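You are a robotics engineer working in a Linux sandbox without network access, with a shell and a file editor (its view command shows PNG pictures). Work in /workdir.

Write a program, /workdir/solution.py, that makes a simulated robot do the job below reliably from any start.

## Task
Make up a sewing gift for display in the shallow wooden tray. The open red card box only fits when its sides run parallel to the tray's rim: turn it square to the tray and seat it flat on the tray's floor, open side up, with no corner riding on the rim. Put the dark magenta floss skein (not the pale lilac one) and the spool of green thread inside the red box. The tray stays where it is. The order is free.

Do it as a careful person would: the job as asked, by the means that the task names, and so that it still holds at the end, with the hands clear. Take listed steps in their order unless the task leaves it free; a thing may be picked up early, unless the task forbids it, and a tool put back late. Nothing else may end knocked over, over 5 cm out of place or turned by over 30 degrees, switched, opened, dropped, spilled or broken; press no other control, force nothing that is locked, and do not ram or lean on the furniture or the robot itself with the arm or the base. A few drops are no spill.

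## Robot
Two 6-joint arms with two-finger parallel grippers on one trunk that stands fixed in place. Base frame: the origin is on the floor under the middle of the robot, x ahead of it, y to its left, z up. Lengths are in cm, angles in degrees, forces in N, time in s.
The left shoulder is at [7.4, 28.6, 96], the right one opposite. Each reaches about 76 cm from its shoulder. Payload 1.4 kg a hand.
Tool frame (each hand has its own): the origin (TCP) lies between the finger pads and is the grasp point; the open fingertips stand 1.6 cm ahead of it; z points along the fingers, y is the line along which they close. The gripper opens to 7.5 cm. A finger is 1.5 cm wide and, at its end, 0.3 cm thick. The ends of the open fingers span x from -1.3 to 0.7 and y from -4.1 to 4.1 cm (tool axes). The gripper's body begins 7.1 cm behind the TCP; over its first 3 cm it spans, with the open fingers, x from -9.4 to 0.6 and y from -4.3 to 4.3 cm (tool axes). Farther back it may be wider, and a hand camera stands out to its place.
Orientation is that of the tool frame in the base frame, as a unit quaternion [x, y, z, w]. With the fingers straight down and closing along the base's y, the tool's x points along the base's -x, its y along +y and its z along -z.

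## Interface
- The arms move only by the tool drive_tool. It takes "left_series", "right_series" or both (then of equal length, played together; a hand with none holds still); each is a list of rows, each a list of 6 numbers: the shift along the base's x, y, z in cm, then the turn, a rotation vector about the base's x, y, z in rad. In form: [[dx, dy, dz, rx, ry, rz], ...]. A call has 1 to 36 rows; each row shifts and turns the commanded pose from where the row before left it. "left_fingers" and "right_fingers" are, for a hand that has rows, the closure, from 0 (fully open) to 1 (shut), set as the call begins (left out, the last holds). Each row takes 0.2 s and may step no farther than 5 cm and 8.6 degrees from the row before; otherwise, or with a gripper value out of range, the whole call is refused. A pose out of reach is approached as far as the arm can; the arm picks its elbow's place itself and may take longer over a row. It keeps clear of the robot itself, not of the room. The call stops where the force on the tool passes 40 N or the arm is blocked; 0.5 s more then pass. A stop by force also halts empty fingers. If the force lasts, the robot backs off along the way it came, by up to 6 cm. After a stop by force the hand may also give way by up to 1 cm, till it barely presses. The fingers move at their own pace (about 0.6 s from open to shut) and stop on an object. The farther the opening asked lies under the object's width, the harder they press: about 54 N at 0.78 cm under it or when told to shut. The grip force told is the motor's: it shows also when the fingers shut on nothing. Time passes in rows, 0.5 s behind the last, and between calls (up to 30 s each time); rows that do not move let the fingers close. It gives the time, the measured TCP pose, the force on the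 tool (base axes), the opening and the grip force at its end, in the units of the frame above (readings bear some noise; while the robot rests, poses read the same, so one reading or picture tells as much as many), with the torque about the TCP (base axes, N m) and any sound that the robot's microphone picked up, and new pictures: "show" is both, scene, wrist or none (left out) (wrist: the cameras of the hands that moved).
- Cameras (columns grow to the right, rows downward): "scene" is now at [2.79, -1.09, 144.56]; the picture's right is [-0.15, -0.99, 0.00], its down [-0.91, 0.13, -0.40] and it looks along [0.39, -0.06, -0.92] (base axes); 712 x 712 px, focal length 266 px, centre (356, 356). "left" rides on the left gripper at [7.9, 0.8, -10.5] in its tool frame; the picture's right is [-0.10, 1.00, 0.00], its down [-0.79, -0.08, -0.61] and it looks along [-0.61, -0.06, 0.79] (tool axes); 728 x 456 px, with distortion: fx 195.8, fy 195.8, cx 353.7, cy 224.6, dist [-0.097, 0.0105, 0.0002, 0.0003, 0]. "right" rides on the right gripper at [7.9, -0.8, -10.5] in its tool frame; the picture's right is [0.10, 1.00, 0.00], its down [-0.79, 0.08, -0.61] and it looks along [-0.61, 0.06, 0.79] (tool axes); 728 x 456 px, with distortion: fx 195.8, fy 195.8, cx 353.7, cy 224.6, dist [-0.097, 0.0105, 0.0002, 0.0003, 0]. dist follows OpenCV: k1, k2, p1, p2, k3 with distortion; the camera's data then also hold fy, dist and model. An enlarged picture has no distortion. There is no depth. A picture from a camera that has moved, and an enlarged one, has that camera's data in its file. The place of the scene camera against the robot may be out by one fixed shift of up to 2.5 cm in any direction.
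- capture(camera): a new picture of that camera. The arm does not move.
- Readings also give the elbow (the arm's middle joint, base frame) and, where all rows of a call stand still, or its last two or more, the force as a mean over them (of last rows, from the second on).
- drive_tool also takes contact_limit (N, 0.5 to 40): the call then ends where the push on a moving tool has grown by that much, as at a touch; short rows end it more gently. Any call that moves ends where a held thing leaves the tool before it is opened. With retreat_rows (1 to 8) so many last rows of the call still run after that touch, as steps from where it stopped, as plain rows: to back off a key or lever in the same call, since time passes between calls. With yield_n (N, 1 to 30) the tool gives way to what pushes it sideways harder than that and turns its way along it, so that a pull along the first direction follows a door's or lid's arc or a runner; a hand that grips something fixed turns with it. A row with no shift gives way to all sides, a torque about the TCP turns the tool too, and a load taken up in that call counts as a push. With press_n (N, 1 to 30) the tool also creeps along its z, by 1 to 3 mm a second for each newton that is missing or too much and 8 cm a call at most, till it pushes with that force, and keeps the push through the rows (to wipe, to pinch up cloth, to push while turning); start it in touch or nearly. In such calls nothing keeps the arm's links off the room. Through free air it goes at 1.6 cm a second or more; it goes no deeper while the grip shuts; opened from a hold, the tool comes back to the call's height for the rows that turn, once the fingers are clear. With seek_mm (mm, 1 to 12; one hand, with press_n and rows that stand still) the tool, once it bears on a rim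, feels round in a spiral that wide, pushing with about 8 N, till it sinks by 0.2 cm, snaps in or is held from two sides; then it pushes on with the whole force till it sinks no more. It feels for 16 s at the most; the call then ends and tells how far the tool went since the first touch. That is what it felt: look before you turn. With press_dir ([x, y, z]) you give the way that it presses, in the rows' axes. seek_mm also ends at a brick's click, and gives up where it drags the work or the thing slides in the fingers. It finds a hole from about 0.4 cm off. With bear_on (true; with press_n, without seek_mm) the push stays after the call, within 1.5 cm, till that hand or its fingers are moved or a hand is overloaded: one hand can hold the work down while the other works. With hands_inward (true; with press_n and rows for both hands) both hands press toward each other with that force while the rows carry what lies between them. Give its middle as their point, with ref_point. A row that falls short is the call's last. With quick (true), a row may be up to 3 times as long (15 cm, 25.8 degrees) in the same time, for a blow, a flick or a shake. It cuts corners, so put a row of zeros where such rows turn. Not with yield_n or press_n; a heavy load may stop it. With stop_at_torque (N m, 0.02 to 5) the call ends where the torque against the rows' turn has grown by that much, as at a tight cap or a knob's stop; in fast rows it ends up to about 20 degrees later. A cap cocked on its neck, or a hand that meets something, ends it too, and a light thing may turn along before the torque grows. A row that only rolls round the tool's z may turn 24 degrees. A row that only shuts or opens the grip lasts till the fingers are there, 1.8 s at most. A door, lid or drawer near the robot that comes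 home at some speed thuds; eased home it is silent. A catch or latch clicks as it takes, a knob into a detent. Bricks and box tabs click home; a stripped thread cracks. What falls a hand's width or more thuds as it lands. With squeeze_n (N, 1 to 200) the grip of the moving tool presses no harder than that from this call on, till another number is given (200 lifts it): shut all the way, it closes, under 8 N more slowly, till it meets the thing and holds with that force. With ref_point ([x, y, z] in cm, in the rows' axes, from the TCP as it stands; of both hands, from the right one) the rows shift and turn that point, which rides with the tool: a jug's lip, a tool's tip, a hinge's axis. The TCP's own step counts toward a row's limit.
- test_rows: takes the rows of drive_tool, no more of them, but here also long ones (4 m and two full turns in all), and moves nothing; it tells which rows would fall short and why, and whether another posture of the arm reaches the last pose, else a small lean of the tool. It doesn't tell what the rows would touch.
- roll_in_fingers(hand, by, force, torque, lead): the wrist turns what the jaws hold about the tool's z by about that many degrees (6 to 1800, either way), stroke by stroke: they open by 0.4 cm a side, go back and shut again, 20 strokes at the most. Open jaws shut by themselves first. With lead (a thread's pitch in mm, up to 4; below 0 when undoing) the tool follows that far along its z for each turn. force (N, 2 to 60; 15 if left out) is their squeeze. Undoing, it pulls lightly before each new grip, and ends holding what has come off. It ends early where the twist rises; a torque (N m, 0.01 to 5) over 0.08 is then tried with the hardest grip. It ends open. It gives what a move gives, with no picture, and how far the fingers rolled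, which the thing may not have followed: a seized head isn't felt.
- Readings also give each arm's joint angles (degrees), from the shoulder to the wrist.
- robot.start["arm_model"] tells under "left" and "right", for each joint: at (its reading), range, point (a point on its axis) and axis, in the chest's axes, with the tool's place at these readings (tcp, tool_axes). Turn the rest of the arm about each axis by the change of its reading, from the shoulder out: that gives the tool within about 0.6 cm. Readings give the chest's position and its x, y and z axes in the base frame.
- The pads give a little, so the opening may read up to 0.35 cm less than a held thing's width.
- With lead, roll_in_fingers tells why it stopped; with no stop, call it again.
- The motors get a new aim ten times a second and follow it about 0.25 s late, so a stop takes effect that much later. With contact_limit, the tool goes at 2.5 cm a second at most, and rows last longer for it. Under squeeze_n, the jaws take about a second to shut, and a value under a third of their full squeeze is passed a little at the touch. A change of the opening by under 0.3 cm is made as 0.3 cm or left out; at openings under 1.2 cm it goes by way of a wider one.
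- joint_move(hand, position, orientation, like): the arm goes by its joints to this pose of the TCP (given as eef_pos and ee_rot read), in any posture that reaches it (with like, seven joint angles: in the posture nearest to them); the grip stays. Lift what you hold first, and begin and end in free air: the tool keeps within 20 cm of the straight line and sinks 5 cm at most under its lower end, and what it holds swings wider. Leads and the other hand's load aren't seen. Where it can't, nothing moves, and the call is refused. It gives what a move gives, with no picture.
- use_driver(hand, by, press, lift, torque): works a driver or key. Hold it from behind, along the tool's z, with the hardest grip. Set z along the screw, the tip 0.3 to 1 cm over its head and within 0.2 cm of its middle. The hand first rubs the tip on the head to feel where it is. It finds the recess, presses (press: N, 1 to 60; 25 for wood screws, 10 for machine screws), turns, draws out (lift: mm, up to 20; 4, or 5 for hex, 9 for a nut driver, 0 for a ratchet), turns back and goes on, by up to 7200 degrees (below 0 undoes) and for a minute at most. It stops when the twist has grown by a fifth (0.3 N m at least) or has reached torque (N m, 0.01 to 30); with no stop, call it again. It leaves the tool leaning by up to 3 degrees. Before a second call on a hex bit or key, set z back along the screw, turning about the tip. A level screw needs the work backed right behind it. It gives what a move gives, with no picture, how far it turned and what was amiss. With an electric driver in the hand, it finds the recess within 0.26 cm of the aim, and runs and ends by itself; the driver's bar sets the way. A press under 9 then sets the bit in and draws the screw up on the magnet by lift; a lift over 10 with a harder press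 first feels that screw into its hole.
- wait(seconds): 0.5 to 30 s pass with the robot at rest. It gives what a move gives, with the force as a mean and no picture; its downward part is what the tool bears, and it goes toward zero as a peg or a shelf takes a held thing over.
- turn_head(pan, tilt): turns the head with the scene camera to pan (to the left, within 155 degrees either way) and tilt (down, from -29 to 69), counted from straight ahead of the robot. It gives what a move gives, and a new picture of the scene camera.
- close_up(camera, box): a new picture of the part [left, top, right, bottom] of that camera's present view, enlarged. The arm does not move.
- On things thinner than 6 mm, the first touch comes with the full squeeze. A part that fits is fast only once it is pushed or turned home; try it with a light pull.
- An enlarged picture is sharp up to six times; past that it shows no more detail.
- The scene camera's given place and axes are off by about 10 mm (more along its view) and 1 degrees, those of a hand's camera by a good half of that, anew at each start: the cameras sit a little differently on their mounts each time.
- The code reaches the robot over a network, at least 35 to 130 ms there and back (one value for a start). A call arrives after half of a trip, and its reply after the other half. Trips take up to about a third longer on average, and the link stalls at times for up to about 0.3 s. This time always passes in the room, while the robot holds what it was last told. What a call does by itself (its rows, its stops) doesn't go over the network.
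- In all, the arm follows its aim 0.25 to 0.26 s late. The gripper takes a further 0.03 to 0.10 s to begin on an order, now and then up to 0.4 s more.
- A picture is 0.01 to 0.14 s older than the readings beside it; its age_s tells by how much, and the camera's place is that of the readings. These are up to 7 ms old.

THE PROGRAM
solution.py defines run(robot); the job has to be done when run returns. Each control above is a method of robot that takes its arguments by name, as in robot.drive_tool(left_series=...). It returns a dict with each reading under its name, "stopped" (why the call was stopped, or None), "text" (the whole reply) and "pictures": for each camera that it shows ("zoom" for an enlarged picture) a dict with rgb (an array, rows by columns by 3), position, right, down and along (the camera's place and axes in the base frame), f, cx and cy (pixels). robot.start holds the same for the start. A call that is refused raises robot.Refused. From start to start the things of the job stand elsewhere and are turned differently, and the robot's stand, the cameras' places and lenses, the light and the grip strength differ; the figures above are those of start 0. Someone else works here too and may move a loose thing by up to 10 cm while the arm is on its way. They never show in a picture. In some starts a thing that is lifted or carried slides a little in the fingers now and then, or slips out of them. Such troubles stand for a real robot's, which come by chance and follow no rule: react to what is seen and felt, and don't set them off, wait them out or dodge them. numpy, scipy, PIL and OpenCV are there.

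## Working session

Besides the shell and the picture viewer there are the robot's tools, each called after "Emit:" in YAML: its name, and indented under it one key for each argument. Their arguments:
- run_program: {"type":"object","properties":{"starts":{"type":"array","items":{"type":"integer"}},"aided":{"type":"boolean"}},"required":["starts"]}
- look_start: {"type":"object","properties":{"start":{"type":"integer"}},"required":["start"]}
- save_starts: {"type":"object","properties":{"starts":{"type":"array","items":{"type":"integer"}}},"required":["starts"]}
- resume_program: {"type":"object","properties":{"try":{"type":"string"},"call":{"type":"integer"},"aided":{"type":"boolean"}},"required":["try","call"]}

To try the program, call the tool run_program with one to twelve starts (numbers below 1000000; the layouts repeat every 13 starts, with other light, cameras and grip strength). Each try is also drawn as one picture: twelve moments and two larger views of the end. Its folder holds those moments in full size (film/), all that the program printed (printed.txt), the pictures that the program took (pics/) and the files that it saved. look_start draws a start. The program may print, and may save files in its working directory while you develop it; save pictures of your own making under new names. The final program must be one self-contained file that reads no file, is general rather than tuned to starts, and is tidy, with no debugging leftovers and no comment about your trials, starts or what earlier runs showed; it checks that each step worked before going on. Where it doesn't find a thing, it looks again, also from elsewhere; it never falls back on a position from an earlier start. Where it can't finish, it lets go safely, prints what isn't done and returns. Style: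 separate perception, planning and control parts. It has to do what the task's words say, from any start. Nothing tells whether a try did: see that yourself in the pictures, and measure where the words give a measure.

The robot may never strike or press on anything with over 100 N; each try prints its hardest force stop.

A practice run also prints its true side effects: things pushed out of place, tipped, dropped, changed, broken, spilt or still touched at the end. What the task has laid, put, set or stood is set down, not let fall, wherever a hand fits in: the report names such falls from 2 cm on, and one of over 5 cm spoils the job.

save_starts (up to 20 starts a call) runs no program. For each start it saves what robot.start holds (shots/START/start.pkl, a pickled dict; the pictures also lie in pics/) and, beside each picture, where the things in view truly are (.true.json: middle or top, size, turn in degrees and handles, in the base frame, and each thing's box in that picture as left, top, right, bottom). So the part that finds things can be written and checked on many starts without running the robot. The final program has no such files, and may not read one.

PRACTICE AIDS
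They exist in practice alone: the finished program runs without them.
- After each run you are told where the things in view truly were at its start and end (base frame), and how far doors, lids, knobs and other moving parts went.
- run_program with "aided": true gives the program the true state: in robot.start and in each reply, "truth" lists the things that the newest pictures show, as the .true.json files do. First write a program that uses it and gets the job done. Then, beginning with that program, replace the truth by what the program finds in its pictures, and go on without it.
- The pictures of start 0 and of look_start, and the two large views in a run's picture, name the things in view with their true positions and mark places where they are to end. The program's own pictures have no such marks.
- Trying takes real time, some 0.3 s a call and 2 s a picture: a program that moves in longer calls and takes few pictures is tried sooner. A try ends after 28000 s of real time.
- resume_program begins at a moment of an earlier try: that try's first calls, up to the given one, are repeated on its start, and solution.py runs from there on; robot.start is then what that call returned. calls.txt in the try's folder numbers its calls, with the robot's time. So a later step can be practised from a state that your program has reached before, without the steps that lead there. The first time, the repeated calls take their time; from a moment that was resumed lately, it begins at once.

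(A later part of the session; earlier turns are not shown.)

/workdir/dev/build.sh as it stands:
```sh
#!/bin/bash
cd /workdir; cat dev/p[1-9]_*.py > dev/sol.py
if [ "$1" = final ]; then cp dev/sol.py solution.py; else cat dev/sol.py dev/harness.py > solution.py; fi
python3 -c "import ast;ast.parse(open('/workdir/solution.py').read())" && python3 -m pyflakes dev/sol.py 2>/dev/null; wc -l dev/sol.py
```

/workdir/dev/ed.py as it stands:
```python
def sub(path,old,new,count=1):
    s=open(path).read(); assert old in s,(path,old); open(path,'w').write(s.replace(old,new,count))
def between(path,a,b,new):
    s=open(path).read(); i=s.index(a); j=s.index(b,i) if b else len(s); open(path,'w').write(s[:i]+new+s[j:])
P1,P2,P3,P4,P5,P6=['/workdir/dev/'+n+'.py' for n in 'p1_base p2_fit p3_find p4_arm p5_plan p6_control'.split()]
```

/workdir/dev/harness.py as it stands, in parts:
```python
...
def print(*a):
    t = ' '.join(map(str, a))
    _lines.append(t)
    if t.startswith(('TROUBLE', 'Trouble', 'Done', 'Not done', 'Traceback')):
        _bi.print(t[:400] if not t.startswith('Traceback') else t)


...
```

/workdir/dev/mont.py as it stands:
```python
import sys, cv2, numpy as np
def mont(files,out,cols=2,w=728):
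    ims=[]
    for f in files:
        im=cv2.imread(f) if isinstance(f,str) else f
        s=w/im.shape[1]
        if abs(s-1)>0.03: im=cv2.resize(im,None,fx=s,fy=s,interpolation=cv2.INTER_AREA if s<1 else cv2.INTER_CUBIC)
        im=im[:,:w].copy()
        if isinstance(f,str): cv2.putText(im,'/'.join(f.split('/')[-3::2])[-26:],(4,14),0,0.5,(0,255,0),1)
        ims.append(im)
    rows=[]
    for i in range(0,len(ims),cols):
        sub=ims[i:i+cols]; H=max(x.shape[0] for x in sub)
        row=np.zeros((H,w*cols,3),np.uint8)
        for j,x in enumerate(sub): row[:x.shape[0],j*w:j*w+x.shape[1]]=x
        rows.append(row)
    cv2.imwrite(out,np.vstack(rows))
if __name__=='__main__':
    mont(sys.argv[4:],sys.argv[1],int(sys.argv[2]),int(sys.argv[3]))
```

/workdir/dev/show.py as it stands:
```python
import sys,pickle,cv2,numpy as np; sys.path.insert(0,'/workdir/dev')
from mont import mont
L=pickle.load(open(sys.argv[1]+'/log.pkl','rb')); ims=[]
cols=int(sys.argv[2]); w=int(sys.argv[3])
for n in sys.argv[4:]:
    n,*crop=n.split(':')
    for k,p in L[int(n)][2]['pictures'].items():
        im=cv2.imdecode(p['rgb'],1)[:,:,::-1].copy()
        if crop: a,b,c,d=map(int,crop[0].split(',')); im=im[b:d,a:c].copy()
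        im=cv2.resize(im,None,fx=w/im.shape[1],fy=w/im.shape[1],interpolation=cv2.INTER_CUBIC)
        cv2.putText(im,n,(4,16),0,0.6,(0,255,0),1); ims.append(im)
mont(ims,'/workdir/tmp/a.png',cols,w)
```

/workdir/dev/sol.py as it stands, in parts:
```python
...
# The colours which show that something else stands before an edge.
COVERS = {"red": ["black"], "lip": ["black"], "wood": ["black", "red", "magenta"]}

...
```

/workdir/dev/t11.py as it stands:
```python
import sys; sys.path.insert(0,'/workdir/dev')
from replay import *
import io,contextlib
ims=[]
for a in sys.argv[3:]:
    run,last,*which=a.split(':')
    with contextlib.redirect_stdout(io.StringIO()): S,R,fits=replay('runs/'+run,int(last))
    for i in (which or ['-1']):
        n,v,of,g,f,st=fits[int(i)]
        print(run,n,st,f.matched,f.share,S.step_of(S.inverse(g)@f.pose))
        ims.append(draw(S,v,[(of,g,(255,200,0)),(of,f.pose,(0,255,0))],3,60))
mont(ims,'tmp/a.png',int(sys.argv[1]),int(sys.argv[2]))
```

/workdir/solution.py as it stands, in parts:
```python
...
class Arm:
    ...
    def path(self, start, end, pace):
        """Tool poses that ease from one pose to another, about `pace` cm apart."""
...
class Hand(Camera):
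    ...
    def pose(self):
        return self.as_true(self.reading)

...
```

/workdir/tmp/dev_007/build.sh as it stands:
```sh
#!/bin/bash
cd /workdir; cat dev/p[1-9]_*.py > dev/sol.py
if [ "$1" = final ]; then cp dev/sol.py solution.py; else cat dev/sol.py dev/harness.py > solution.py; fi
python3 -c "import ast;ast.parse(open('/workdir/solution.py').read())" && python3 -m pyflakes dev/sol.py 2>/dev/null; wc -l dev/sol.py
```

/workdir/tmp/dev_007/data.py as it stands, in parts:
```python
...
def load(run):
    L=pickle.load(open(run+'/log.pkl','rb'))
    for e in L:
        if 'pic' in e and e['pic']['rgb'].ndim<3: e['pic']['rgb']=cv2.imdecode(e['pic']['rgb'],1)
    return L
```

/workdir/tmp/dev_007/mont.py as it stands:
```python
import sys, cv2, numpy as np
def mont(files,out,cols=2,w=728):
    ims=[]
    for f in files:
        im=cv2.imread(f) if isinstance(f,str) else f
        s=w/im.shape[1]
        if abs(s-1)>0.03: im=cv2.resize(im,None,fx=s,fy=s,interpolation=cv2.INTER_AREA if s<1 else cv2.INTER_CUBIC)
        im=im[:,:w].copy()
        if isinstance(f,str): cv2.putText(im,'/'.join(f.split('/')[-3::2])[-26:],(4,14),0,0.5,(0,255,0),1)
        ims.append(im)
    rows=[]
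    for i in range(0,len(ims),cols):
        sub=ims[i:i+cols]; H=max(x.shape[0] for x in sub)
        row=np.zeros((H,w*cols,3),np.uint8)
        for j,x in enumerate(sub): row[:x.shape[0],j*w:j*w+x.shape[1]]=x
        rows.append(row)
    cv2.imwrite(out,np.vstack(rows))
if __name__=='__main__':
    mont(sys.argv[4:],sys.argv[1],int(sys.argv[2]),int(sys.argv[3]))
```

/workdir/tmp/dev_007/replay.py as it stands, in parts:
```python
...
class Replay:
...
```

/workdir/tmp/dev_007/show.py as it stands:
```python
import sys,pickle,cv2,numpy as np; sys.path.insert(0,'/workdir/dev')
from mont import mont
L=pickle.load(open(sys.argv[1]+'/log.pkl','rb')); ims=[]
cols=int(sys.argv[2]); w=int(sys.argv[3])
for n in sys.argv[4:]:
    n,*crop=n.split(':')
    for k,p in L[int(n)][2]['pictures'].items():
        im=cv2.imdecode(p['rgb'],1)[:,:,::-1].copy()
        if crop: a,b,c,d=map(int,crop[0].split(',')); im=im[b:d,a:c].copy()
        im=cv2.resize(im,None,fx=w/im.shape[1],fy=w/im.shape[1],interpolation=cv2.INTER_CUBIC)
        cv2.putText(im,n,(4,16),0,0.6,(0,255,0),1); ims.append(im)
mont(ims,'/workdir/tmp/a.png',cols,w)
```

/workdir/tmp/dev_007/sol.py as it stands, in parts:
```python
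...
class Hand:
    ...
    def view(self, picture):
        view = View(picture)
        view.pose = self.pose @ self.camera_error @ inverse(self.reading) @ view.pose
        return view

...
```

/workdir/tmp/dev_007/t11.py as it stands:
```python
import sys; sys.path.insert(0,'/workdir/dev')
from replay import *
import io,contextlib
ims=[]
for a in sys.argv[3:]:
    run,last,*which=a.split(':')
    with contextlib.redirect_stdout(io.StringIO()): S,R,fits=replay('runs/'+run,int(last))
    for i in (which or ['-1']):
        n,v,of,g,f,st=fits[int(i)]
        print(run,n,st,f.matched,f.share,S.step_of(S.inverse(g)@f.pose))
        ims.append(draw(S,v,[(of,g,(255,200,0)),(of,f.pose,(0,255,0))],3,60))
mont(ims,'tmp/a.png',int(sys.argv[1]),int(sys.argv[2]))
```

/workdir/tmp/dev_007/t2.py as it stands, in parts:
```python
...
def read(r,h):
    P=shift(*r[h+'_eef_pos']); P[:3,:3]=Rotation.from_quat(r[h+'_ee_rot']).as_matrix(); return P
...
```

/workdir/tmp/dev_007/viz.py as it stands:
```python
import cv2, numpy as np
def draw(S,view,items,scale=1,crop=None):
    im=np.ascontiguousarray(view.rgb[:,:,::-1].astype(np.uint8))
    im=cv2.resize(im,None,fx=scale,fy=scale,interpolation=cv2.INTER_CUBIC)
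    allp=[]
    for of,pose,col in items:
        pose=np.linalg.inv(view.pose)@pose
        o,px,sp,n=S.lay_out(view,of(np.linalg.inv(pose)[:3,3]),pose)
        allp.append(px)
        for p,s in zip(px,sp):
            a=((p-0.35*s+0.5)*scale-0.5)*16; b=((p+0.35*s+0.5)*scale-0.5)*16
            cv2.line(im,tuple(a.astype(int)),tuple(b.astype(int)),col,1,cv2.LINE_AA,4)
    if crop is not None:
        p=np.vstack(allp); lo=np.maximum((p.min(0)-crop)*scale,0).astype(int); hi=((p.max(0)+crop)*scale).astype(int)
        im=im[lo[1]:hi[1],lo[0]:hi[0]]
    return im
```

```bash
cd /workdir; sed -n 14,90p runs/008_start4/trace.txt | cut -c1-220; python3 dev/show.py runs/008_start4 2 700 23 33 35 37
```

```text
      #12 close_up scene
      #13 close_up scene
      #14 close_up scene
scene 76.44 {'tray': array([57.66,  3.45, 76.44,  0.  ,  0.  ,  0.69]), 'box': array([ 49.37, -22.69,  76.38,   0.  ,  -0.01,  40.13]), 'skein': array([  49.53,   29.37,   76.44,   -0.  ,   -0.  , -156.06]), 'spool': arr
      #15 t28 r d[16.22 19.88 -0.11] r[ -8.9  17.9 -30. ] -> [ 46.25 -23.41  97.82] F[-5.1 -1.2 -1.2] w7.50 
      #16 capture right
      #17 close_up right
right errors [ 1.91 -0.6  -0.08] [0.1  0.74 3.82]
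plan box 1.997092879597591 [  7.42   2.55   2.81 113.44 113.44 -25.15]
      #18 t32 r d[ 1.14 22.05  1.25] r[  3.9 -15.1  26.9] -> [47.5  -1.59 99.21] F[-5.7 -3.7 -2.9] w7.50 
      #19 capture right
      #20 t38 r d[  0.79   3.13 -10.31] r[-4.7  2.1 58.1] -> [48.43  1.57 89.08] F[-7.1 -4.2 -1.3] w7.50 
      #21 capture right
      #22 t43 r d[ 0.08  0.1  -4.5 ] r[-0.1 -0.5 -0. ] -> [48.58  1.65 84.61] F[1.8 0.7 2.4] w7.50 
      #23 capture right
      #24 t46 r d[0. 0. 4.] r[-0. -0. -0.] -> [48.75  1.7  88.78] F[-3.1 -2.3 -2.2] w7.50 
      #25 t53 r d[  2.74 -17.05  -1.5 ] r[   1.6    0.5 -140. ] -> [ 51.66 -15.27  88.15] F[-0.9  1.2 -1. ] w3.61 
      #26 capture right
      #27 t57 r d[-0.34 -0.15 -4.92] r[ 0.7 -0.1 -1. ] -> [ 51.27 -15.38  83.21] F[3.2 1.3 0.3] w3.61 
      #28 capture right
      #29 t60 r d[ 0.14 -0.02 -3.98] r[-0.   0.2 -0. ] -> [ 51.55 -15.41  79.33] F[0.2 0.9 2.2] w3.61 
      #30 capture right
      #31 t63 r d[0. 0. 0.] r[0. 0. 0.] -> [ 51.53 -15.46  79.22] F[-1.9  0.   2.6] w0.05 
      #32 t66 r d[0.   0.   3.66] r[ 0.  0. -0.] -> [ 51.5  -15.43  82.49] F[-0.4  0.3 -2.4] w0.05 
      #33 capture right
      #34 t74 r d[-3.01 18.25  0.36] r[ -1.1  -1.3 140.3] -> [48.57  2.68 83.04] F[-5.4 -4.4 -0.2] w0.05 
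      #35 capture right
   in seat [ 0.1  -0.9   3.57  0.32 -0.11  0.01] tray 27 0.36 [57.35  3.46 76.46  0.53] held [ 0.02 -0.18 -0.19 -0.5   0.2  -0.73]
  aim (9.0, 1.0, 2.8) [ 0.   -0.72  3.82 -9.    0.    0.  ]
      #36 t77 r d[ 0.11 -0.58 -0.19] r[ 9.3  0.  -0. ] -> [48.52  2.18 82.65] F[ 5.2  2.6 -2. ] w0.05 
      #37 t78 r d[ 0.16 -0.08  0.2 ] r[ 0.2 -0.4 -0.1] -> [48.55  2.09 82.71] F[-1.5  1.1 -2.6] w0.05 
      #38 t80 r d[0.13 0.01 0.14] r[ 0.1 -0.2  0. ] -> [48.73  2.05 82.91] F[-1.  -0.1 -2.5] w0.05 
      #39 capture right
   in seat [-0.1  -0.66  3.83 -9.18  0.05 -0.49] tray 25 0.43 [57.98  3.31 76.43  0.38] held [ 0.01 -0.2  -0.11 -0.15  0.13 -0.54]
  aim (9.0, 0.8, 0.7) [ 0.   -0.71  1.72 -9.    0.    0.  ]
      #40 t83 r d[-0.07 -0.01 -2.1 ] r[-0.2  0.   0.5] -> [48.84  2.3  81.4 ] F[-0.8  0.2  1.7] w0.05 
      #41 t84 r d[-0.18 -0.26 -0.59] r[-0.5  0.8 -0. ] -> [48.74  2.05 80.77] F[-0.9  0.5  1.6] w0.05 
      #42 t86 r d[-0.08 -0.01  0.04] r[-0.3  0.3 -0.3] -> [48.71  2.05 80.72] F[ 0.9  0.9 -0.5] w0.05 
      #43 capture right
   in seat [ 0.31 -0.13  1.65 -8.88  0.02  0.64] tray 34 0.53 [57.95  4.1  76.45  0.55] held [ 0.   -0.16 -0.15 -0.41  0.2  -0.7 ]
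  aim (9.0, 0.1, 0.7) [ 0.   -0.01  1.72 -9.    0.    0.  ]
      #44 t87 r d[ 0.28 -0.04  0.06] r[ 0.1  0.1 -0.6] -> [48.81  2.04 80.67] F[-6.  -2.5 -0.3] w0.05 
      #45 t89 r d[ 0.18 -0.03  0.11] r[ 0.1 -0.  -0.3] -> [48.96  1.97 80.77] F[-7.3 -2.9  0. ] w0.05 
      #46 capture right
   in seat [ 0.14  0.31  1.61 -9.05 -0.2   0.15] tray 34 0.55 [58.06  4.38 76.46  0.33] held [ 0.03 -0.16 -0.1  -0.18  0.09 -0.59]
  aim (6, -0.0, 0.6) [ 0.    0.1   1.28 -6.    0.    0.  ]
      #47 t91 r d[ 0.12  0.36 -0.21] r[-3.  -0.2 -0.2] -> [49.24  2.19 80.58] F[0.3 0.4 0. ] w0.05 
      #48 t92 r d[-0.16  0.14 -0.02] r[-0.3  0.1  0.4] -> [49.06  2.25 80.48] F[-4.6 -3.2 -0.3] w0.05 
      #49 t94 r d[0.02 0.08 0.08] r[0.4 0.  0.3] -> [49.16  2.27 80.54] F[-1.2 -1.  -1. ] w0.05 
      #50 capture right
   in seat [-0.09  0.21  1.27 -5.77 -0.23  0.54] tray 33 0.62 [58.06  4.35 76.46 -0.46] held [ 0.04 -0.17 -0.17 -0.37  0.16 -0.61]
  aim (3, 0.1, 0.5) [ 0.    0.04  0.84 -3.    0.    0.  ]
      #51 t95 r d[-0.12  0.37 -0.33] r[-2.8 -0.2 -0.5] -> [49.01  2.63 80.25] F[-7.4 -5.4  0. ] w0.05 
      #52 capture right
   in seat [-0.02  0.14  0.85 -3.13 -0.33  0.37] tray 33 0.51 [57.98  4.5  76.46 -0.59] held [ 0.02 -0.17 -0.17 -0.43  0.19 -0.68]
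      #53 t98 r d[-0.05  0.23 -0.5 ] r[-3.1 -0.3 -0.4] -> [49.03  2.95 79.88] F[-5.5 -4.4  0.1] w0.05 
      #54 t100 r d[-0.07 -0.09 -0.5 ] r[-0.1  0.1 -0.2] -> [49.03  2.98 79.79] F[-1.5 -2.9  1.9] w0.05 
      #55 t101 r d[-0.07 -0.12 -0.5 ] r[-0.2  0.3 -0. ] -> [49.12  2.9  79.77] F[3.7 1.3 4. ] w0.05 
      #56 capture right
   in seat [-0.08 -0.04  0.32 -0.16  0.25  0.07] tray 35 0.6 [58.04  4.37 76.46 -0.75] held [ 0.04 -0.14 -0.19 -0.61  0.25 -0.69]
      #57 t104 r d[0. 0. 0.] r[0. 0. 0.] -> [48.88  2.7  79.03] F[0.3 0.  1.7] w1.24 
      #58 t107 r d[0.   0.   9.47] r[-0. -0. -0.] -> [49.18  2.85 88.82] F[-1.7 -1.8 -1.3] w1.24 
      #59 t112 r d[-19.18 -45.85   9.18] r[  9.8  -0.6 -51.4] -> [ 29.8  -42.82  98.43] F[-1.1  3.2 -1.8] w7.50 
      #60 capture scene
      #61 close_up scene
      #62 close_up scene
scene 76.44 {'tray': array([57.39,  4.35, 76.44,  0.  ,  0.  , -0.48]), 'box': array([58.13,  4.45, 76.88,  0.11,  0.17, -1.09]), 'skein': array([  49.51,   29.36,   76.44,   -0.  ,   -0.  , -156.18]), 'spool': array([42
      #63 t118 l d[ 19.19 -33.97   1.09] r[ 3.7  3.9 14. ] -> [49.2   8.96 99.16] F[-4.8  1.9 -3. ] w7.50 
      #64 capture left
      #65 close_up left
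left errors [ 1.85 -0.15 -0.14] [ 0.52  1.42 -1.01]
plan skein 0.7396036663096993 [   0.55   -0.      1.31 -175.73    0.     38.96]
      #66 t122 l d[ -2.05  20.33 -13.28] r[ 1.7  3.9 49.5] -> [47.31 29.31 87.02] F[-1.  -0.8  1.1] w3.80 
      #67 capture left
      #68 t126 l d[-0.42 -0.21 -5.14] r[-0.5  0.8  0.9] -> [46.93 28.91 81.86] F[-0.4 -0.2  2.1] w3.80 
      #69 capture left
      #70 t128 l d[-0.05 -0.05 -1.98] r[ 0.2 -0.1 -0.1] -> [46.91 28.91 79.84] F[-0.3 -0.3  2.1] w3.80 
```

View /workdir/tmp/a.png

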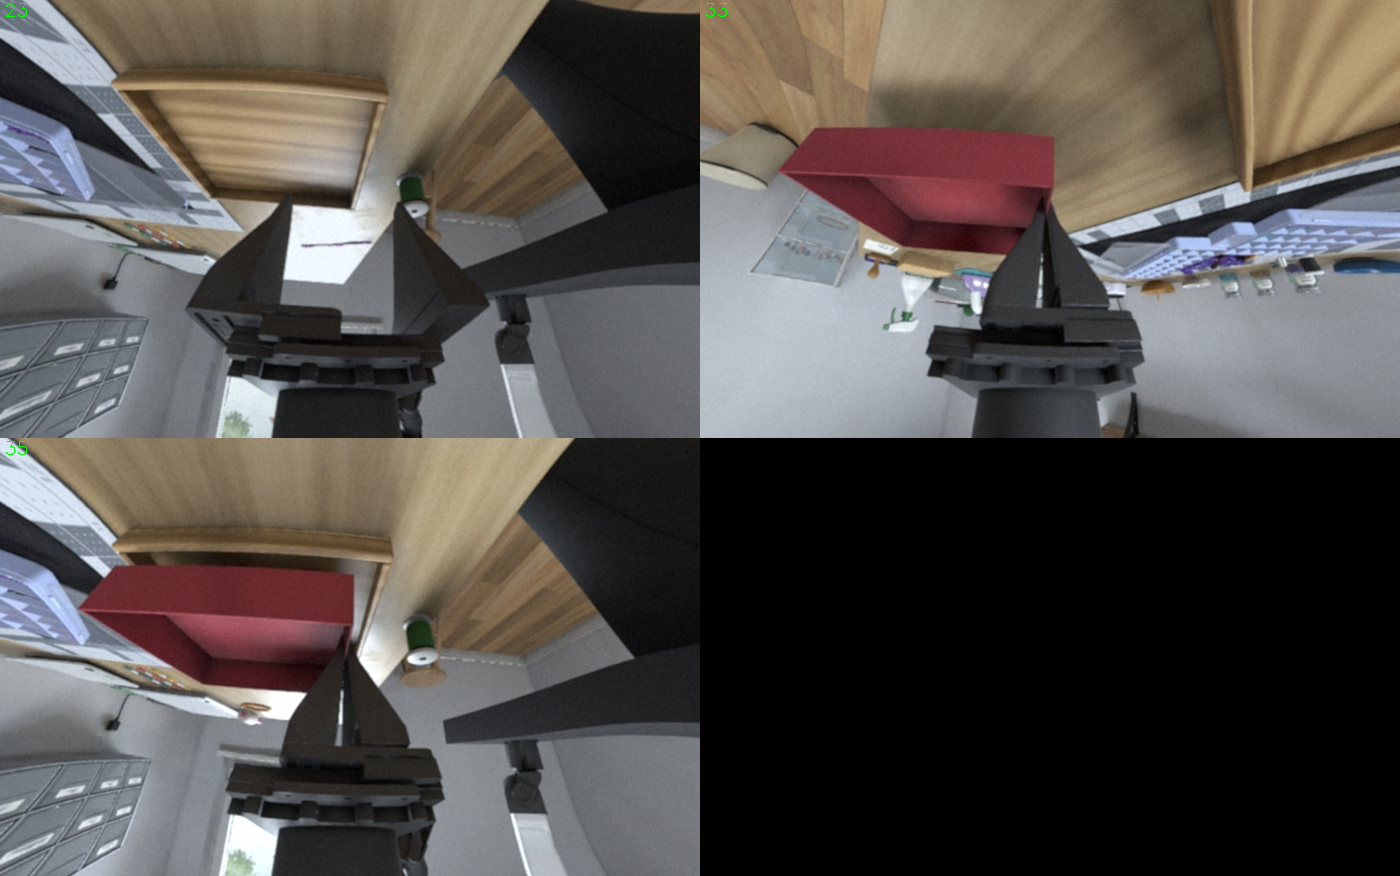

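```bash
cd /workdir; cat dev/audit.py; python3 - <<'E'
import pickle,numpy as np
L=pickle.load(open('runs/008_start4/log.pkl','rb'))
for i,(n,a,e) in enumerate(L[:62]):
    t=e.get('truth')
    if t:
        if i==0: print(t)
        items=t if isinstance(t,list) else t
        s=[]
        for it in items:
            if 'tray' in str(it.get('name')) or 'red' in str(it.get('name')): s.append((it['name'][:10],it.get('middle') or it.get('top'),it.get('turn')))
        print(i,n,s)
E
```

```text
# troubles against truth
import sys,glob,re,pickle,numpy as np
for d in sorted(glob.glob('/workdir/runs/%s_*'%sys.argv[1]),key=lambda d:int(re.search(r'start(\d+)',d).group(1))):
    L=pickle.load(open(d+'/log.pkl','rb')); n=0; ev=[]
    for l in open(d+'/trace.txt'):
        m=re.match(r'\s+#(\d+)',l)
        if m: n=int(m.group(1))
        if l.startswith(('TROUBLE','Traceback','Not done')): ev.append((n,l.strip()[:200]))
    pos={}; held=False; w={'left':7.5,'right':7.5}
    for n,(name,a,r) in enumerate(L):
        for s in w: w[s]=r.get(s+'_grip_force',w[s] if n else 0)
        if name=='drive_tool' and max(w.values())>5: held=True; pos={k:v for k,v in pos.items() if k=='floss tray'}
        for t in r.get('truth',[]):
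            if 'centre' not in t or t['name'][:3] not in('red','flo','mag','thr') or max(w.values())>5: continue
            p=np.array(t['centre']); o=pos.get(t['name'])
            if o is not None and np.linalg.norm(p-o)>0.35: ev.append((n,'  %s moved %s y%s t%s'%(t['name'],(p-o).round(1),t['yaw'],t['tilt'])))
            if o is None or np.linalg.norm(p-o)>0.35: pos[t['name']]=p
    F=max(np.linalg.norm(r[s+'_contact_force']) for _,_,r in L for s in w if s+'_contact_force' in r)
    print(d.split('/')[-1],'maxF %.0f'%F,' | '.join('#%d %s'%e for e in sorted(ev)))
[{'name': 'red gift box', 'centre': [47.6, -22.4, 77.7], 'size': [15.0, 13.0, 3.5], 'yaw': 40.0, 'tilt': 0, 'foot_top_z': [76.0, 79.5]}, {'name': 'floss tray', 'top': [55.8, 3.6, 76.3], 'size': [17.4, 13.4], 'yaw': 1.0}, {'name': 'magenta floss skein', 'centre': [47.7, 29.4, 76.7], 'size': [12.1, 12.1, 1.4], 'yaw': -112.0, 'tilt': 1, 'foot_top_z': [75.8, 77.5]}, {'name': 'red gift box', 'top': [47.6, -22.4, 76.1], 'size': [14.7, 12.7], 'yaw': 40.0}, {'name': 'thread spool', 'centre': [40.7, 6.0, 78.1], 'size': [2.8, 2.8, 4.3], 'yaw': -21.0, 'tilt': 0, 'foot_top_z': [76.0, 80.3]}, {'name': 'order card', 'centre': [44.5, -72.5, 76.0], 'size': [12.7, 7.6, 0.0], 'yaw': -93.0, 'tilt': 0, 'foot_top_z': [76.0, 76.0]}, {'name': 'floss tray', 'centre': [55.8, 3.6, 77.1], 'size': [19.0, 15.0, 2.2], 'yaw': 1.0, 'tilt': 0, 'foot_top_z': [76.0, 78.2]}]
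0 start [('red gift b', None, None), ('floss tray', [55.8, 3.6, 76.3], None), ('red gift b', [47.6, -22.4, 76.1], None), ('floss tray', None, None)]
1 turn_head [('red gift b', None, None), ('floss tray', [55.8, 3.6, 76.3], None), ('red gift b', [47.6, -22.4, 76.1], None), ('floss tray', None, None)]
2 drive_tool [('red gift b', None, None), ('floss tray', [55.8, 3.6, 76.3], None), ('red gift b', [47.6, -22.4, 76.1], None)]
3 close_up [('red gift b', None, None), ('floss tray', [55.8, 3.6, 76.3], None), ('red gift b', [47.6, -22.4, 76.1], None)]
4 drive_tool [('red gift b', None, None), ('floss tray', [55.8, 3.6, 76.3], None), ('red gift b', [47.6, -22.4, 76.1], None)]
5 drive_tool [('red gift b', None, None), ('floss tray', [55.8, 3.6, 76.3], None), ('red gift b', [47.6, -22.4, 76.1], None)]
6 close_up [('red gift b', None, None), ('floss tray', [55.8, 3.6, 76.3], None), ('red gift b', [47.6, -22.4, 76.1], None)]
7 drive_tool [('red gift b', None, None), ('floss tray', [55.8, 3.6, 76.3], None), ('red gift b', [47.6, -22.4, 76.1], None)]
8 capture [('red gift b', None, None), ('floss tray', [55.8, 3.6, 76.3], None), ('red gift b', [47.6, -22.4, 76.1], None)]
9 close_up [('red gift b', None, None), ('floss tray', [55.8, 3.6, 76.3], None), ('red gift b', [47.6, -22.4, 76.1], None)]
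10 close_up [('red gift b', None, None), ('floss tray', [55.8, 3.6, 76.3], None), ('red gift b', [47.6, -22.4, 76.1], None)]
11 close_up [('red gift b', None, None), ('floss tray', [55.8, 3.6, 76.3], None), ('red gift b', [47.6, -22.4, 76.1], None)]
12 close_up [('red gift b', None, None), ('floss tray', [55.8, 3.6, 76.3], None), ('red gift b', [47.6, -22.4, 76.1], None)]
13 close_up [('red gift b', None, None), ('floss tray', [55.8, 3.6, 76.3], None), ('red gift b', [47.6, -22.4, 76.1], None)]
14 close_up [('red gift b', None, None), ('floss tray', [55.8, 3.6, 76.3], None), ('red gift b', [47.6, -22.4, 76.1], None)]
15 drive_tool [('red gift b', None, None), ('floss tray', [55.8, 3.6, 76.3], None), ('red gift b', [47.6, -22.4, 76.1], None), ('floss tray', None, None)]
16 capture [('red gift b', None, None), ('floss tray', [55.8, 3.6, 76.3], None), ('red gift b', [47.6, -22.4, 76.1], None), ('floss tray', None, None)]
17 close_up [('red gift b', None, None), ('floss tray', [55.8, 3.6, 76.3], None), ('red gift b', [47.6, -22.4, 76.1], None), ('floss tray', None, None)]
18 drive_tool [('red gift b', None, None), ('floss tray', [55.8, 3.6, 76.3], None), ('red gift b', [47.6, -22.4, 76.1], None), ('floss tray', None, None)]
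19 capture [('red gift b', None, None), ('floss tray', [55.8, 3.6, 76.3], None), ('red gift b', [47.6, -22.4, 76.1], None), ('floss tray', None, None)]
20 drive_tool [('red gift b', None, None), ('floss tray', [55.8, 3.6, 76.3], None), ('red gift b', [47.6, -22.4, 76.1], None), ('floss tray', None, None)]
21 capture [('red gift b', None, None), ('floss tray', [55.8, 3.6, 76.3], None), ('red gift b', [47.6, -22.4, 76.1], None), ('floss tray', None, None)]
22 drive_tool [('red gift b', None, None), ('floss tray', [55.8, 3.6, 76.3], None), ('red gift b', [47.6, -22.4, 76.1], None), ('floss tray', None, None)]
23 capture [('red gift b', None, None), ('floss tray', [55.8, 3.6, 76.3], None), ('red gift b', [47.6, -22.4, 76.1], None), ('floss tray', None, None)]
24 drive_tool [('red gift b', None, None), ('floss tray', [55.8, 3.6, 76.3], None), ('red gift b', [47.6, -22.4, 76.1], None), ('floss tray', None, None)]
25 drive_tool [('red gift b', None, None), ('floss tray', [55.8, 3.6, 76.3], None), ('red gift b', [47.6, -22.4, 76.1], None), ('floss tray', None, None)]
26 capture [('red gift b', None, None), ('floss tray', [55.8, 3.6, 76.3], None), ('red gift b', [47.6, -22.4, 76.1], None), ('floss tray', None, None)]
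27 drive_tool [('red gift b', None, None), ('floss tray', [55.8, 3.6, 76.3], None), ('red gift b', [47.6, -22.4, 76.1], None), ('floss tray', None, None)]
28 capture [('red gift b', None, None), ('floss tray', [55.8, 3.6, 76.3], None), ('red gift b', [47.6, -22.4, 76.1], None), ('floss tray', None, None)]
29 drive_tool [('red gift b', None, None), ('floss tray', [55.8, 3.6, 76.3], None), ('red gift b', [47.6, -22.4, 76.1], None), ('floss tray', None, None)]
30 capture [('red gift b', None, None), ('floss tray', [55.8, 3.6, 76.3], None), ('red gift b', [47.6, -22.4, 76.1], None), ('floss tray', None, None)]
31 drive_tool [('red gift b', None, None), ('floss tray', [55.8, 3.6, 76.3], None), ('red gift b', [47.6, -22.4, 76.1], None), ('floss tray', None, None)]
32 drive_tool [('red gift b', None, None), ('floss tray', [55.8, 3.6, 76.3], None), ('red gift b', [47.6, -22.4, 79.3], None), ('floss tray', None, None)]
33 capture [('red gift b', None, None), ('floss tray', [55.8, 3.6, 76.3], None), ('red gift b', [47.6, -22.4, 79.3], None), ('floss tray', None, None)]
34 drive_tool [('red gift b', None, None), ('floss tray', [55.5, 5.1, 76.3], None), ('red gift b', [55.9, 4.5, 79.8], None), ('floss tray', None, None)]
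35 capture [('red gift b', None, None), ('floss tray', [55.5, 5.1, 76.3], None), ('red gift b', [55.9, 4.5, 79.8], None), ('floss tray', None, None)]
36 drive_tool [('red gift b', None, None), ('floss tray', [55.5, 5.1, 76.3], None), ('red gift b', [55.6, 4.7, 79.7], None), ('floss tray', None, None)]
37 drive_tool [('red gift b', None, None), ('floss tray', [55.5, 5.1, 76.3], None), ('red gift b', [55.7, 4.6, 79.8], None), ('floss tray', None, None)]
38 drive_tool [('red gift b', None, None), ('floss tray', [55.5, 5.1, 76.3], None), ('red gift b', [55.8, 4.6, 80.0], None), ('floss tray', None, None)]
39 capture [('red gift b', None, None), ('floss tray', [55.5, 5.1, 76.3], None), ('red gift b', [55.8, 4.6, 80.0], None), ('floss tray', None, None)]
40 drive_tool [('red gift b', None, None), ('floss tray', [55.5, 5.1, 76.3], None), ('red gift b', [56.1, 4.8, 78.7], None), ('floss tray', None, None)]
41 drive_tool [('red gift b', None, None), ('floss tray', [55.5, 5.0, 76.3], None), ('red gift b', [55.9, 4.7, 78.0], None), ('floss tray', None, None)]
42 drive_tool [('red gift b', None, None), ('floss tray', [55.5, 4.9, 76.3], None), ('red gift b', [55.8, 4.6, 77.9], None), ('floss tray', None, None)]
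43 capture [('red gift b', None, None), ('floss tray', [55.5, 4.9, 76.3], None), ('red gift b', [55.8, 4.6, 77.9], None), ('floss tray', None, None)]
44 drive_tool [('red gift b', None, None), ('floss tray', [55.5, 4.9, 76.3], None), ('red gift b', [55.9, 4.6, 77.8], None), ('floss tray', None, None)]
45 drive_tool [('red gift b', None, None), ('floss tray', [55.5, 4.8, 76.3], None), ('red gift b', [56.1, 4.6, 77.9], None), ('floss tray', None, None)]
46 capture [('red gift b', None, None), ('floss tray', [55.5, 4.8, 76.3], None), ('red gift b', [56.1, 4.6, 77.9], None), ('floss tray', None, None)]
47 drive_tool [('red gift b', None, None), ('floss tray', [55.6, 4.6, 76.3], None), ('red gift b', [56.6, 4.3, 77.6], None), ('floss tray', None, None)]
48 drive_tool [('red gift b', None, None), ('floss tray', [55.6, 4.6, 76.3], None), ('red gift b', [56.4, 4.3, 77.5], None), ('floss tray', None, None)]
49 drive_tool [('red gift b', None, None), ('floss tray', [55.6, 4.6, 76.3], None), ('red gift b', [56.4, 4.5, 77.5], None), ('floss tray', None, None)]
50 capture [('red gift b', None, None), ('floss tray', [55.6, 4.6, 76.3], None), ('red gift b', [56.4, 4.5, 77.5], None), ('floss tray', None, None)]
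51 drive_tool [('red gift b', None, None), ('floss tray', [55.6, 4.6, 76.3], None), ('red gift b', [56.4, 4.5, 77.1], None), ('floss tray', None, None)]
52 capture [('red gift b', None, None), ('floss tray', [55.6, 4.6, 76.3], None), ('red gift b', [56.4, 4.5, 77.1], None), ('floss tray', None, None)]
53 drive_tool [('red gift b', None, None), ('floss tray', [55.6, 4.6, 76.3], None), ('red gift b', [56.4, 4.7, 76.7], None), ('floss tray', None, None)]
54 drive_tool [('red gift b', None, None), ('floss tray', [55.6, 4.6, 76.3], None), ('red gift b', [56.4, 4.7, 76.7], None), ('floss tray', None, None)]
55 drive_tool [('red gift b', None, None), ('floss tray', [55.6, 4.6, 76.3], None), ('red gift b', [56.4, 4.7, 76.6], None), ('floss tray', None, None)]
56 capture [('red gift b', None, None), ('floss tray', [55.6, 4.6, 76.3], None), ('red gift b', [56.4, 4.7, 76.6], None), ('floss tray', None, None)]
57 drive_tool [('red gift b', None, None), ('floss tray', [55.6, 4.6, 76.3], None), ('red gift b', [56.4, 4.7, 76.5], None), ('floss tray', None, None)]
58 drive_tool [('red gift b', None, None), ('floss tray', [55.6, 4.6, 76.3], None), ('red gift b', [56.4, 4.7, 76.5], None), ('floss tray', None, None)]
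59 drive_tool [('red gift b', None, None), ('floss tray', [55.6, 4.6, 76.3], None), ('red gift b', [56.4, 4.7, 76.5], None)]
60 capture [('red gift b', None, None), ('floss tray', [55.6, 4.6, 76.3], None), ('red gift b', [56.4, 4.7, 76.5], None)]
61 close_up [('red gift b', None, None), ('floss tray', [55.6, 4.6, 76.3], None), ('red gift b', [56.4, 4.7, 76.5], None)]
```

```bash
cd /workdir; cat dev/margins.py; time python3 dev/margins.py 008 2>&1 | cut -c1-400 | tail -30
```

```text
# replay runs and list the verdicts of Fit.good by caller
import sys,glob,io,contextlib,collections; sys.path.insert(0,'/workdir/dev')
from replay import *
import sol as S
res=collections.defaultdict(list)
for run in sorted(glob.glob('runs/%s_*'%sys.argv[1])):
    R=Replay(load(run),9999)
    def good(f,m,s=0.6):
        fr=sys._getframe(1); ok=f.matched>=m and f.share>=s
        nm=fr.f_locals.get('name','')
        res[(fr.f_code.co_name,nm if isinstance(nm,str) else '',m,s)].append((f.matched,round(f.share,2),run.split('start')[-1],R.n,ok)); return ok
    S.Fit.good=good
    with contextlib.redirect_stdout(io.StringIO()):
        try: S.run(R); e='ok'
        except Stop as x: e=str(x)
    if e!='ok': print(run,e)
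for k,v in res.items():
    a=np.array([x[:2] for x in v]); print(k,len(v),'median',np.median(a,0),'fail',sum(not x[4] for x in v),'worst',' '.join('%d/%.2f@%s:%d'%x[:4] for x in sorted(v,key=lambda x:min(x[0]/k[2],x[1]/k[3]))[:7]))
('find_box', '', 35, 0.4) 95 median [93.    0.87] fail 0 worst 60/0.46@8:70 52/0.55@9:68 53/0.55@9:133 73/0.57@9:64 77/0.61@9:129 70/0.63@8:101 82/0.65@2:119
('find_tray', '', 50, 0.75) 57 median [69.    0.89] fail 13 worst 14/0.22@10:10 15/0.25@11:10 19/0.26@12:10 21/0.27@8:10 21/0.32@2:10 25/0.33@9:10 32/0.35@6:10
('find_tray', '', 30, 0.5) 57 median [74.    0.91] fail 0 worst 49/0.72@9:65 60/0.74@6:85 55/0.77@4:62 113/0.81@10:34 49/0.92@9:94 69/0.82@11:118 121/0.82@9:10
('find_box_and_tray', '', 30, 0.5) 57 median [74.    0.91] fail 0 worst 67/0.73@5:104 68/0.74@5:74 66/0.74@5:134 67/0.74@5:165 68/0.76@5:61 57/0.80@11:118 121/0.83@1:11
('find_box_and_tray', '', 35, 0.6) 57 median [106.     0.99] fail 0 worst 107/0.83@6:14 111/0.86@6:11 92/0.87@4:124 95/0.90@4:94 80/0.93@2:86 120/0.93@9:94 81/0.94@2:116
('fit_spool', '', 28, 0.7) 52 median [36.    0.86] fail 10 worst 10/0.24@12:101 11/0.26@12:14 11/0.26@12:65 11/0.26@12:113 11/0.26@12:141 22/0.52@6:152 26/0.62@1:119
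('find_spool', '', 18, 0.45) 48 median [36.    0.86] fail 1 worst 0/0.00@9:130 22/0.52@6:152 26/0.62@1:119 27/0.64@11:148 27/0.64@2:146 27/0.64@4:124 30/0.71@12:141
('take_bearings', '', 35, 0.6) 38 median [88.    0.96] fail 0 worst 54/0.71@9:133 82/0.76@4:65 82/0.78@2:119 65/0.80@9:68 92/0.85@6:17 97/0.87@6:38 93/0.88@4:97
('sight_tray', '', 50, 0.75) 51 median [103.     0.79] fail 16 worst 89/0.64@4:23 90/0.67@4:21 88/0.68@11:45 95/0.69@4:23 97/0.70@10:19 100/0.72@8:19 102/0.73@10:40
('sight_tray', '', 35, 0.55) 42 median [105.     0.79] fail 0 worst 95/0.69@4:23 100/0.73@4:21 109/0.73@6:40 102/0.73@8:19 102/0.74@10:19 103/0.74@4:19 97/0.75@11:45
('sight_box', '', 25, 0.55) 79 median [78.    0.93] fail 4 worst 21/0.20@6:29 32/0.30@11:30 32/0.40@2:30 56/0.54@5:122 52/0.57@5:154 59/0.63@5:152 77/0.77@1:109
('see_held', 'box', 25, 0.55) 80 median [67.5   0.95] fail 0 worst 40/0.70@6:69 64/0.73@2:57 66/0.74@5:33 57/0.78@2:69 42/0.78@6:65 75/0.80@6:61 58/0.82@2:65
('measure', '', 15, 0.5) 70 median [40.    0.75] fail 2 worst 27/0.36@4:35 25/0.43@4:39 15/0.75@9:40 33/0.51@4:52 34/0.53@4:43 34/0.55@4:46 25/0.56@9:52
('track_spool', '', 12, 0.35) 35 median [41.    0.98] fail 1 worst 0/0.00@12:108 26/0.62@10:134 29/0.69@1:100 32/0.76@10:132 35/0.83@10:130 35/0.83@8:110 40/0.95@12:120
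('see_held', 'spool', 10, 0.3) 31 median [34.    0.81] fail 0 worst 30/0.71@11:134 30/0.71@12:126 30/0.71@12:128 30/0.71@4:107 30/0.71@9:111 31/0.74@1:105 31/0.74@12:130
real	4m28.705s
user	4m24.497s
sys	0m7.552s
```

```bash
cd /workdir; PYTHONPATH=dev python3 - <<'E'
from ed import *
sub(P2,'COVERS = {"red": ["black"], "lip": ["black"],','COVERS = {"red": ["black", "green"], "lip": ["black", "green"],')
E
dev/build.sh; python3 dev/t11.py 2 700 008_start5:122:-2:-1 ; sed -n '/#120/,/#125/p' runs/008_start5/trace.txt
```

```text
1544 dev/sol.py
008_start5 122 ['fit_box', 'sight_box', 'put_in_box'] 51 0.53125 [ 1.59  0.07  0.12  1.74  1.19 -1.69]
008_start5 122 ['see_held', 'put_in_box', 'move_thing'] 39 0.9285714285714286 [-0.02  0.02 -0.01 -0.08 -0.    0.  ]
      #120 capture left
      #121 t219 l d[14.78 25.88 -0.18] r[ 5.6 -0.6 -3. ] -> [50.24  7.91 86.45] F[-5.9  2.4 -0.8] w2.60 
      #122 capture left
      #123 t221 l d[0.   0.   0.08] r[-0.  0. -0.] -> [50.3   8.02 86.76] F[-5.5  1.5 -1. ] w2.60 
      #124 t226 l d[-14.98 -25.97  -0.23] r[-5.2  1.5  2.7] -> [ 35.5  -17.94  86.41] F[-2.6  4.9 -0.6] w2.60 
      #125 t230 l d[-0.18 -0.01 -5.48] r[0.1 0.1 0.2] -> [ 35.35 -17.98  80.99] F[-0.1  1.5  1.5] w2.60 
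```

View /workdir/tmp/a.png

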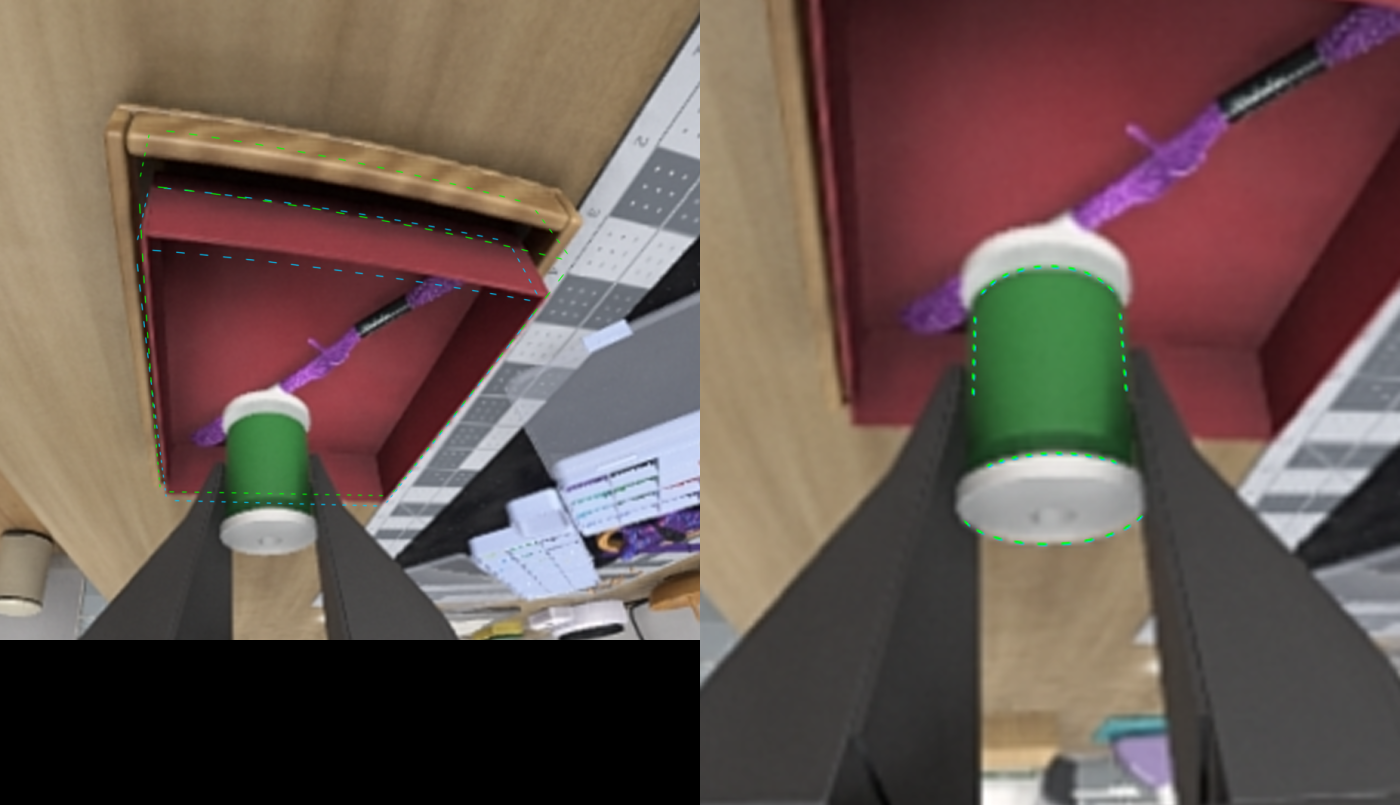

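```bash
cd /workdir; cat > dev/mkset.py <<'E'
# dataset of fit_box / fit_tray calls from replays, using each run's own solution.py
import sys,glob,io,contextlib,importlib.util; sys.path.insert(0,'/workdir/dev')
from replay import *
out=[]
for run in sys.argv[2:]:
    src=open(run+'/solution.py').read().split('# ---- practice harness')[0]
    S=type(sys)('S'); sys.modules['S']=S; exec(src,S.__dict__)
    L=load(run); R=Replay(L,9999)
    def wrap(kind,orig):
        def f(view,guess,doubt,search,other=None):
            fit=orig(view,guess,doubt,search,other)
            st=[x.function for x in inspect.stack()[1:5] if x.function!='<listcomp>']
            if st[0] in('sight_box','see_held','measure','sight_tray'):
                out.append(dict(run=run,n=R.n,kind=kind,caller=st[0],up=st[1],pic=list(L[R.n][2]['pictures'].values())[0],pose=view.pose.copy(),guess=guess.copy(),doubt=doubt,search=search,other=None if other is None else other.copy(),fit=(fit.pose,fit.matched,fit.share),truth=L[R.n][2].get('truth')))
            return fit
        return f
    S.fit_box=wrap('box',S.fit_box); S.fit_tray=wrap('tray',S.fit_tray)
    with contextlib.redirect_stdout(io.StringIO()):
        try: S.run(R); e='ok'
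        except Stop as x: e=str(x)
    print(run,e,len(out))
pickle.dump(out,open(sys.argv[1],'wb'))
E
(python3 dev/mkset.py tmp/setA.pkl runs/008_start{1,2,4,5,6} > tmp/A.txt 2>&1 & python3 dev/mkset.py tmp/setB.pkl runs/008_start{8,9,10,11,12} > tmp/B.txt 2>&1; wait); cat tmp/A.txt tmp/B.txt
```

```text
runs/008_start1 ok 32
runs/008_start2 ok 71
runs/008_start4 ok 130
runs/008_start5 ok 164
runs/008_start6 ok 212
runs/008_start8 ok 41
runs/008_start9 ok 73
runs/008_start10 ok 130
runs/008_start11 ok 187
runs/008_start12 ok 219
```

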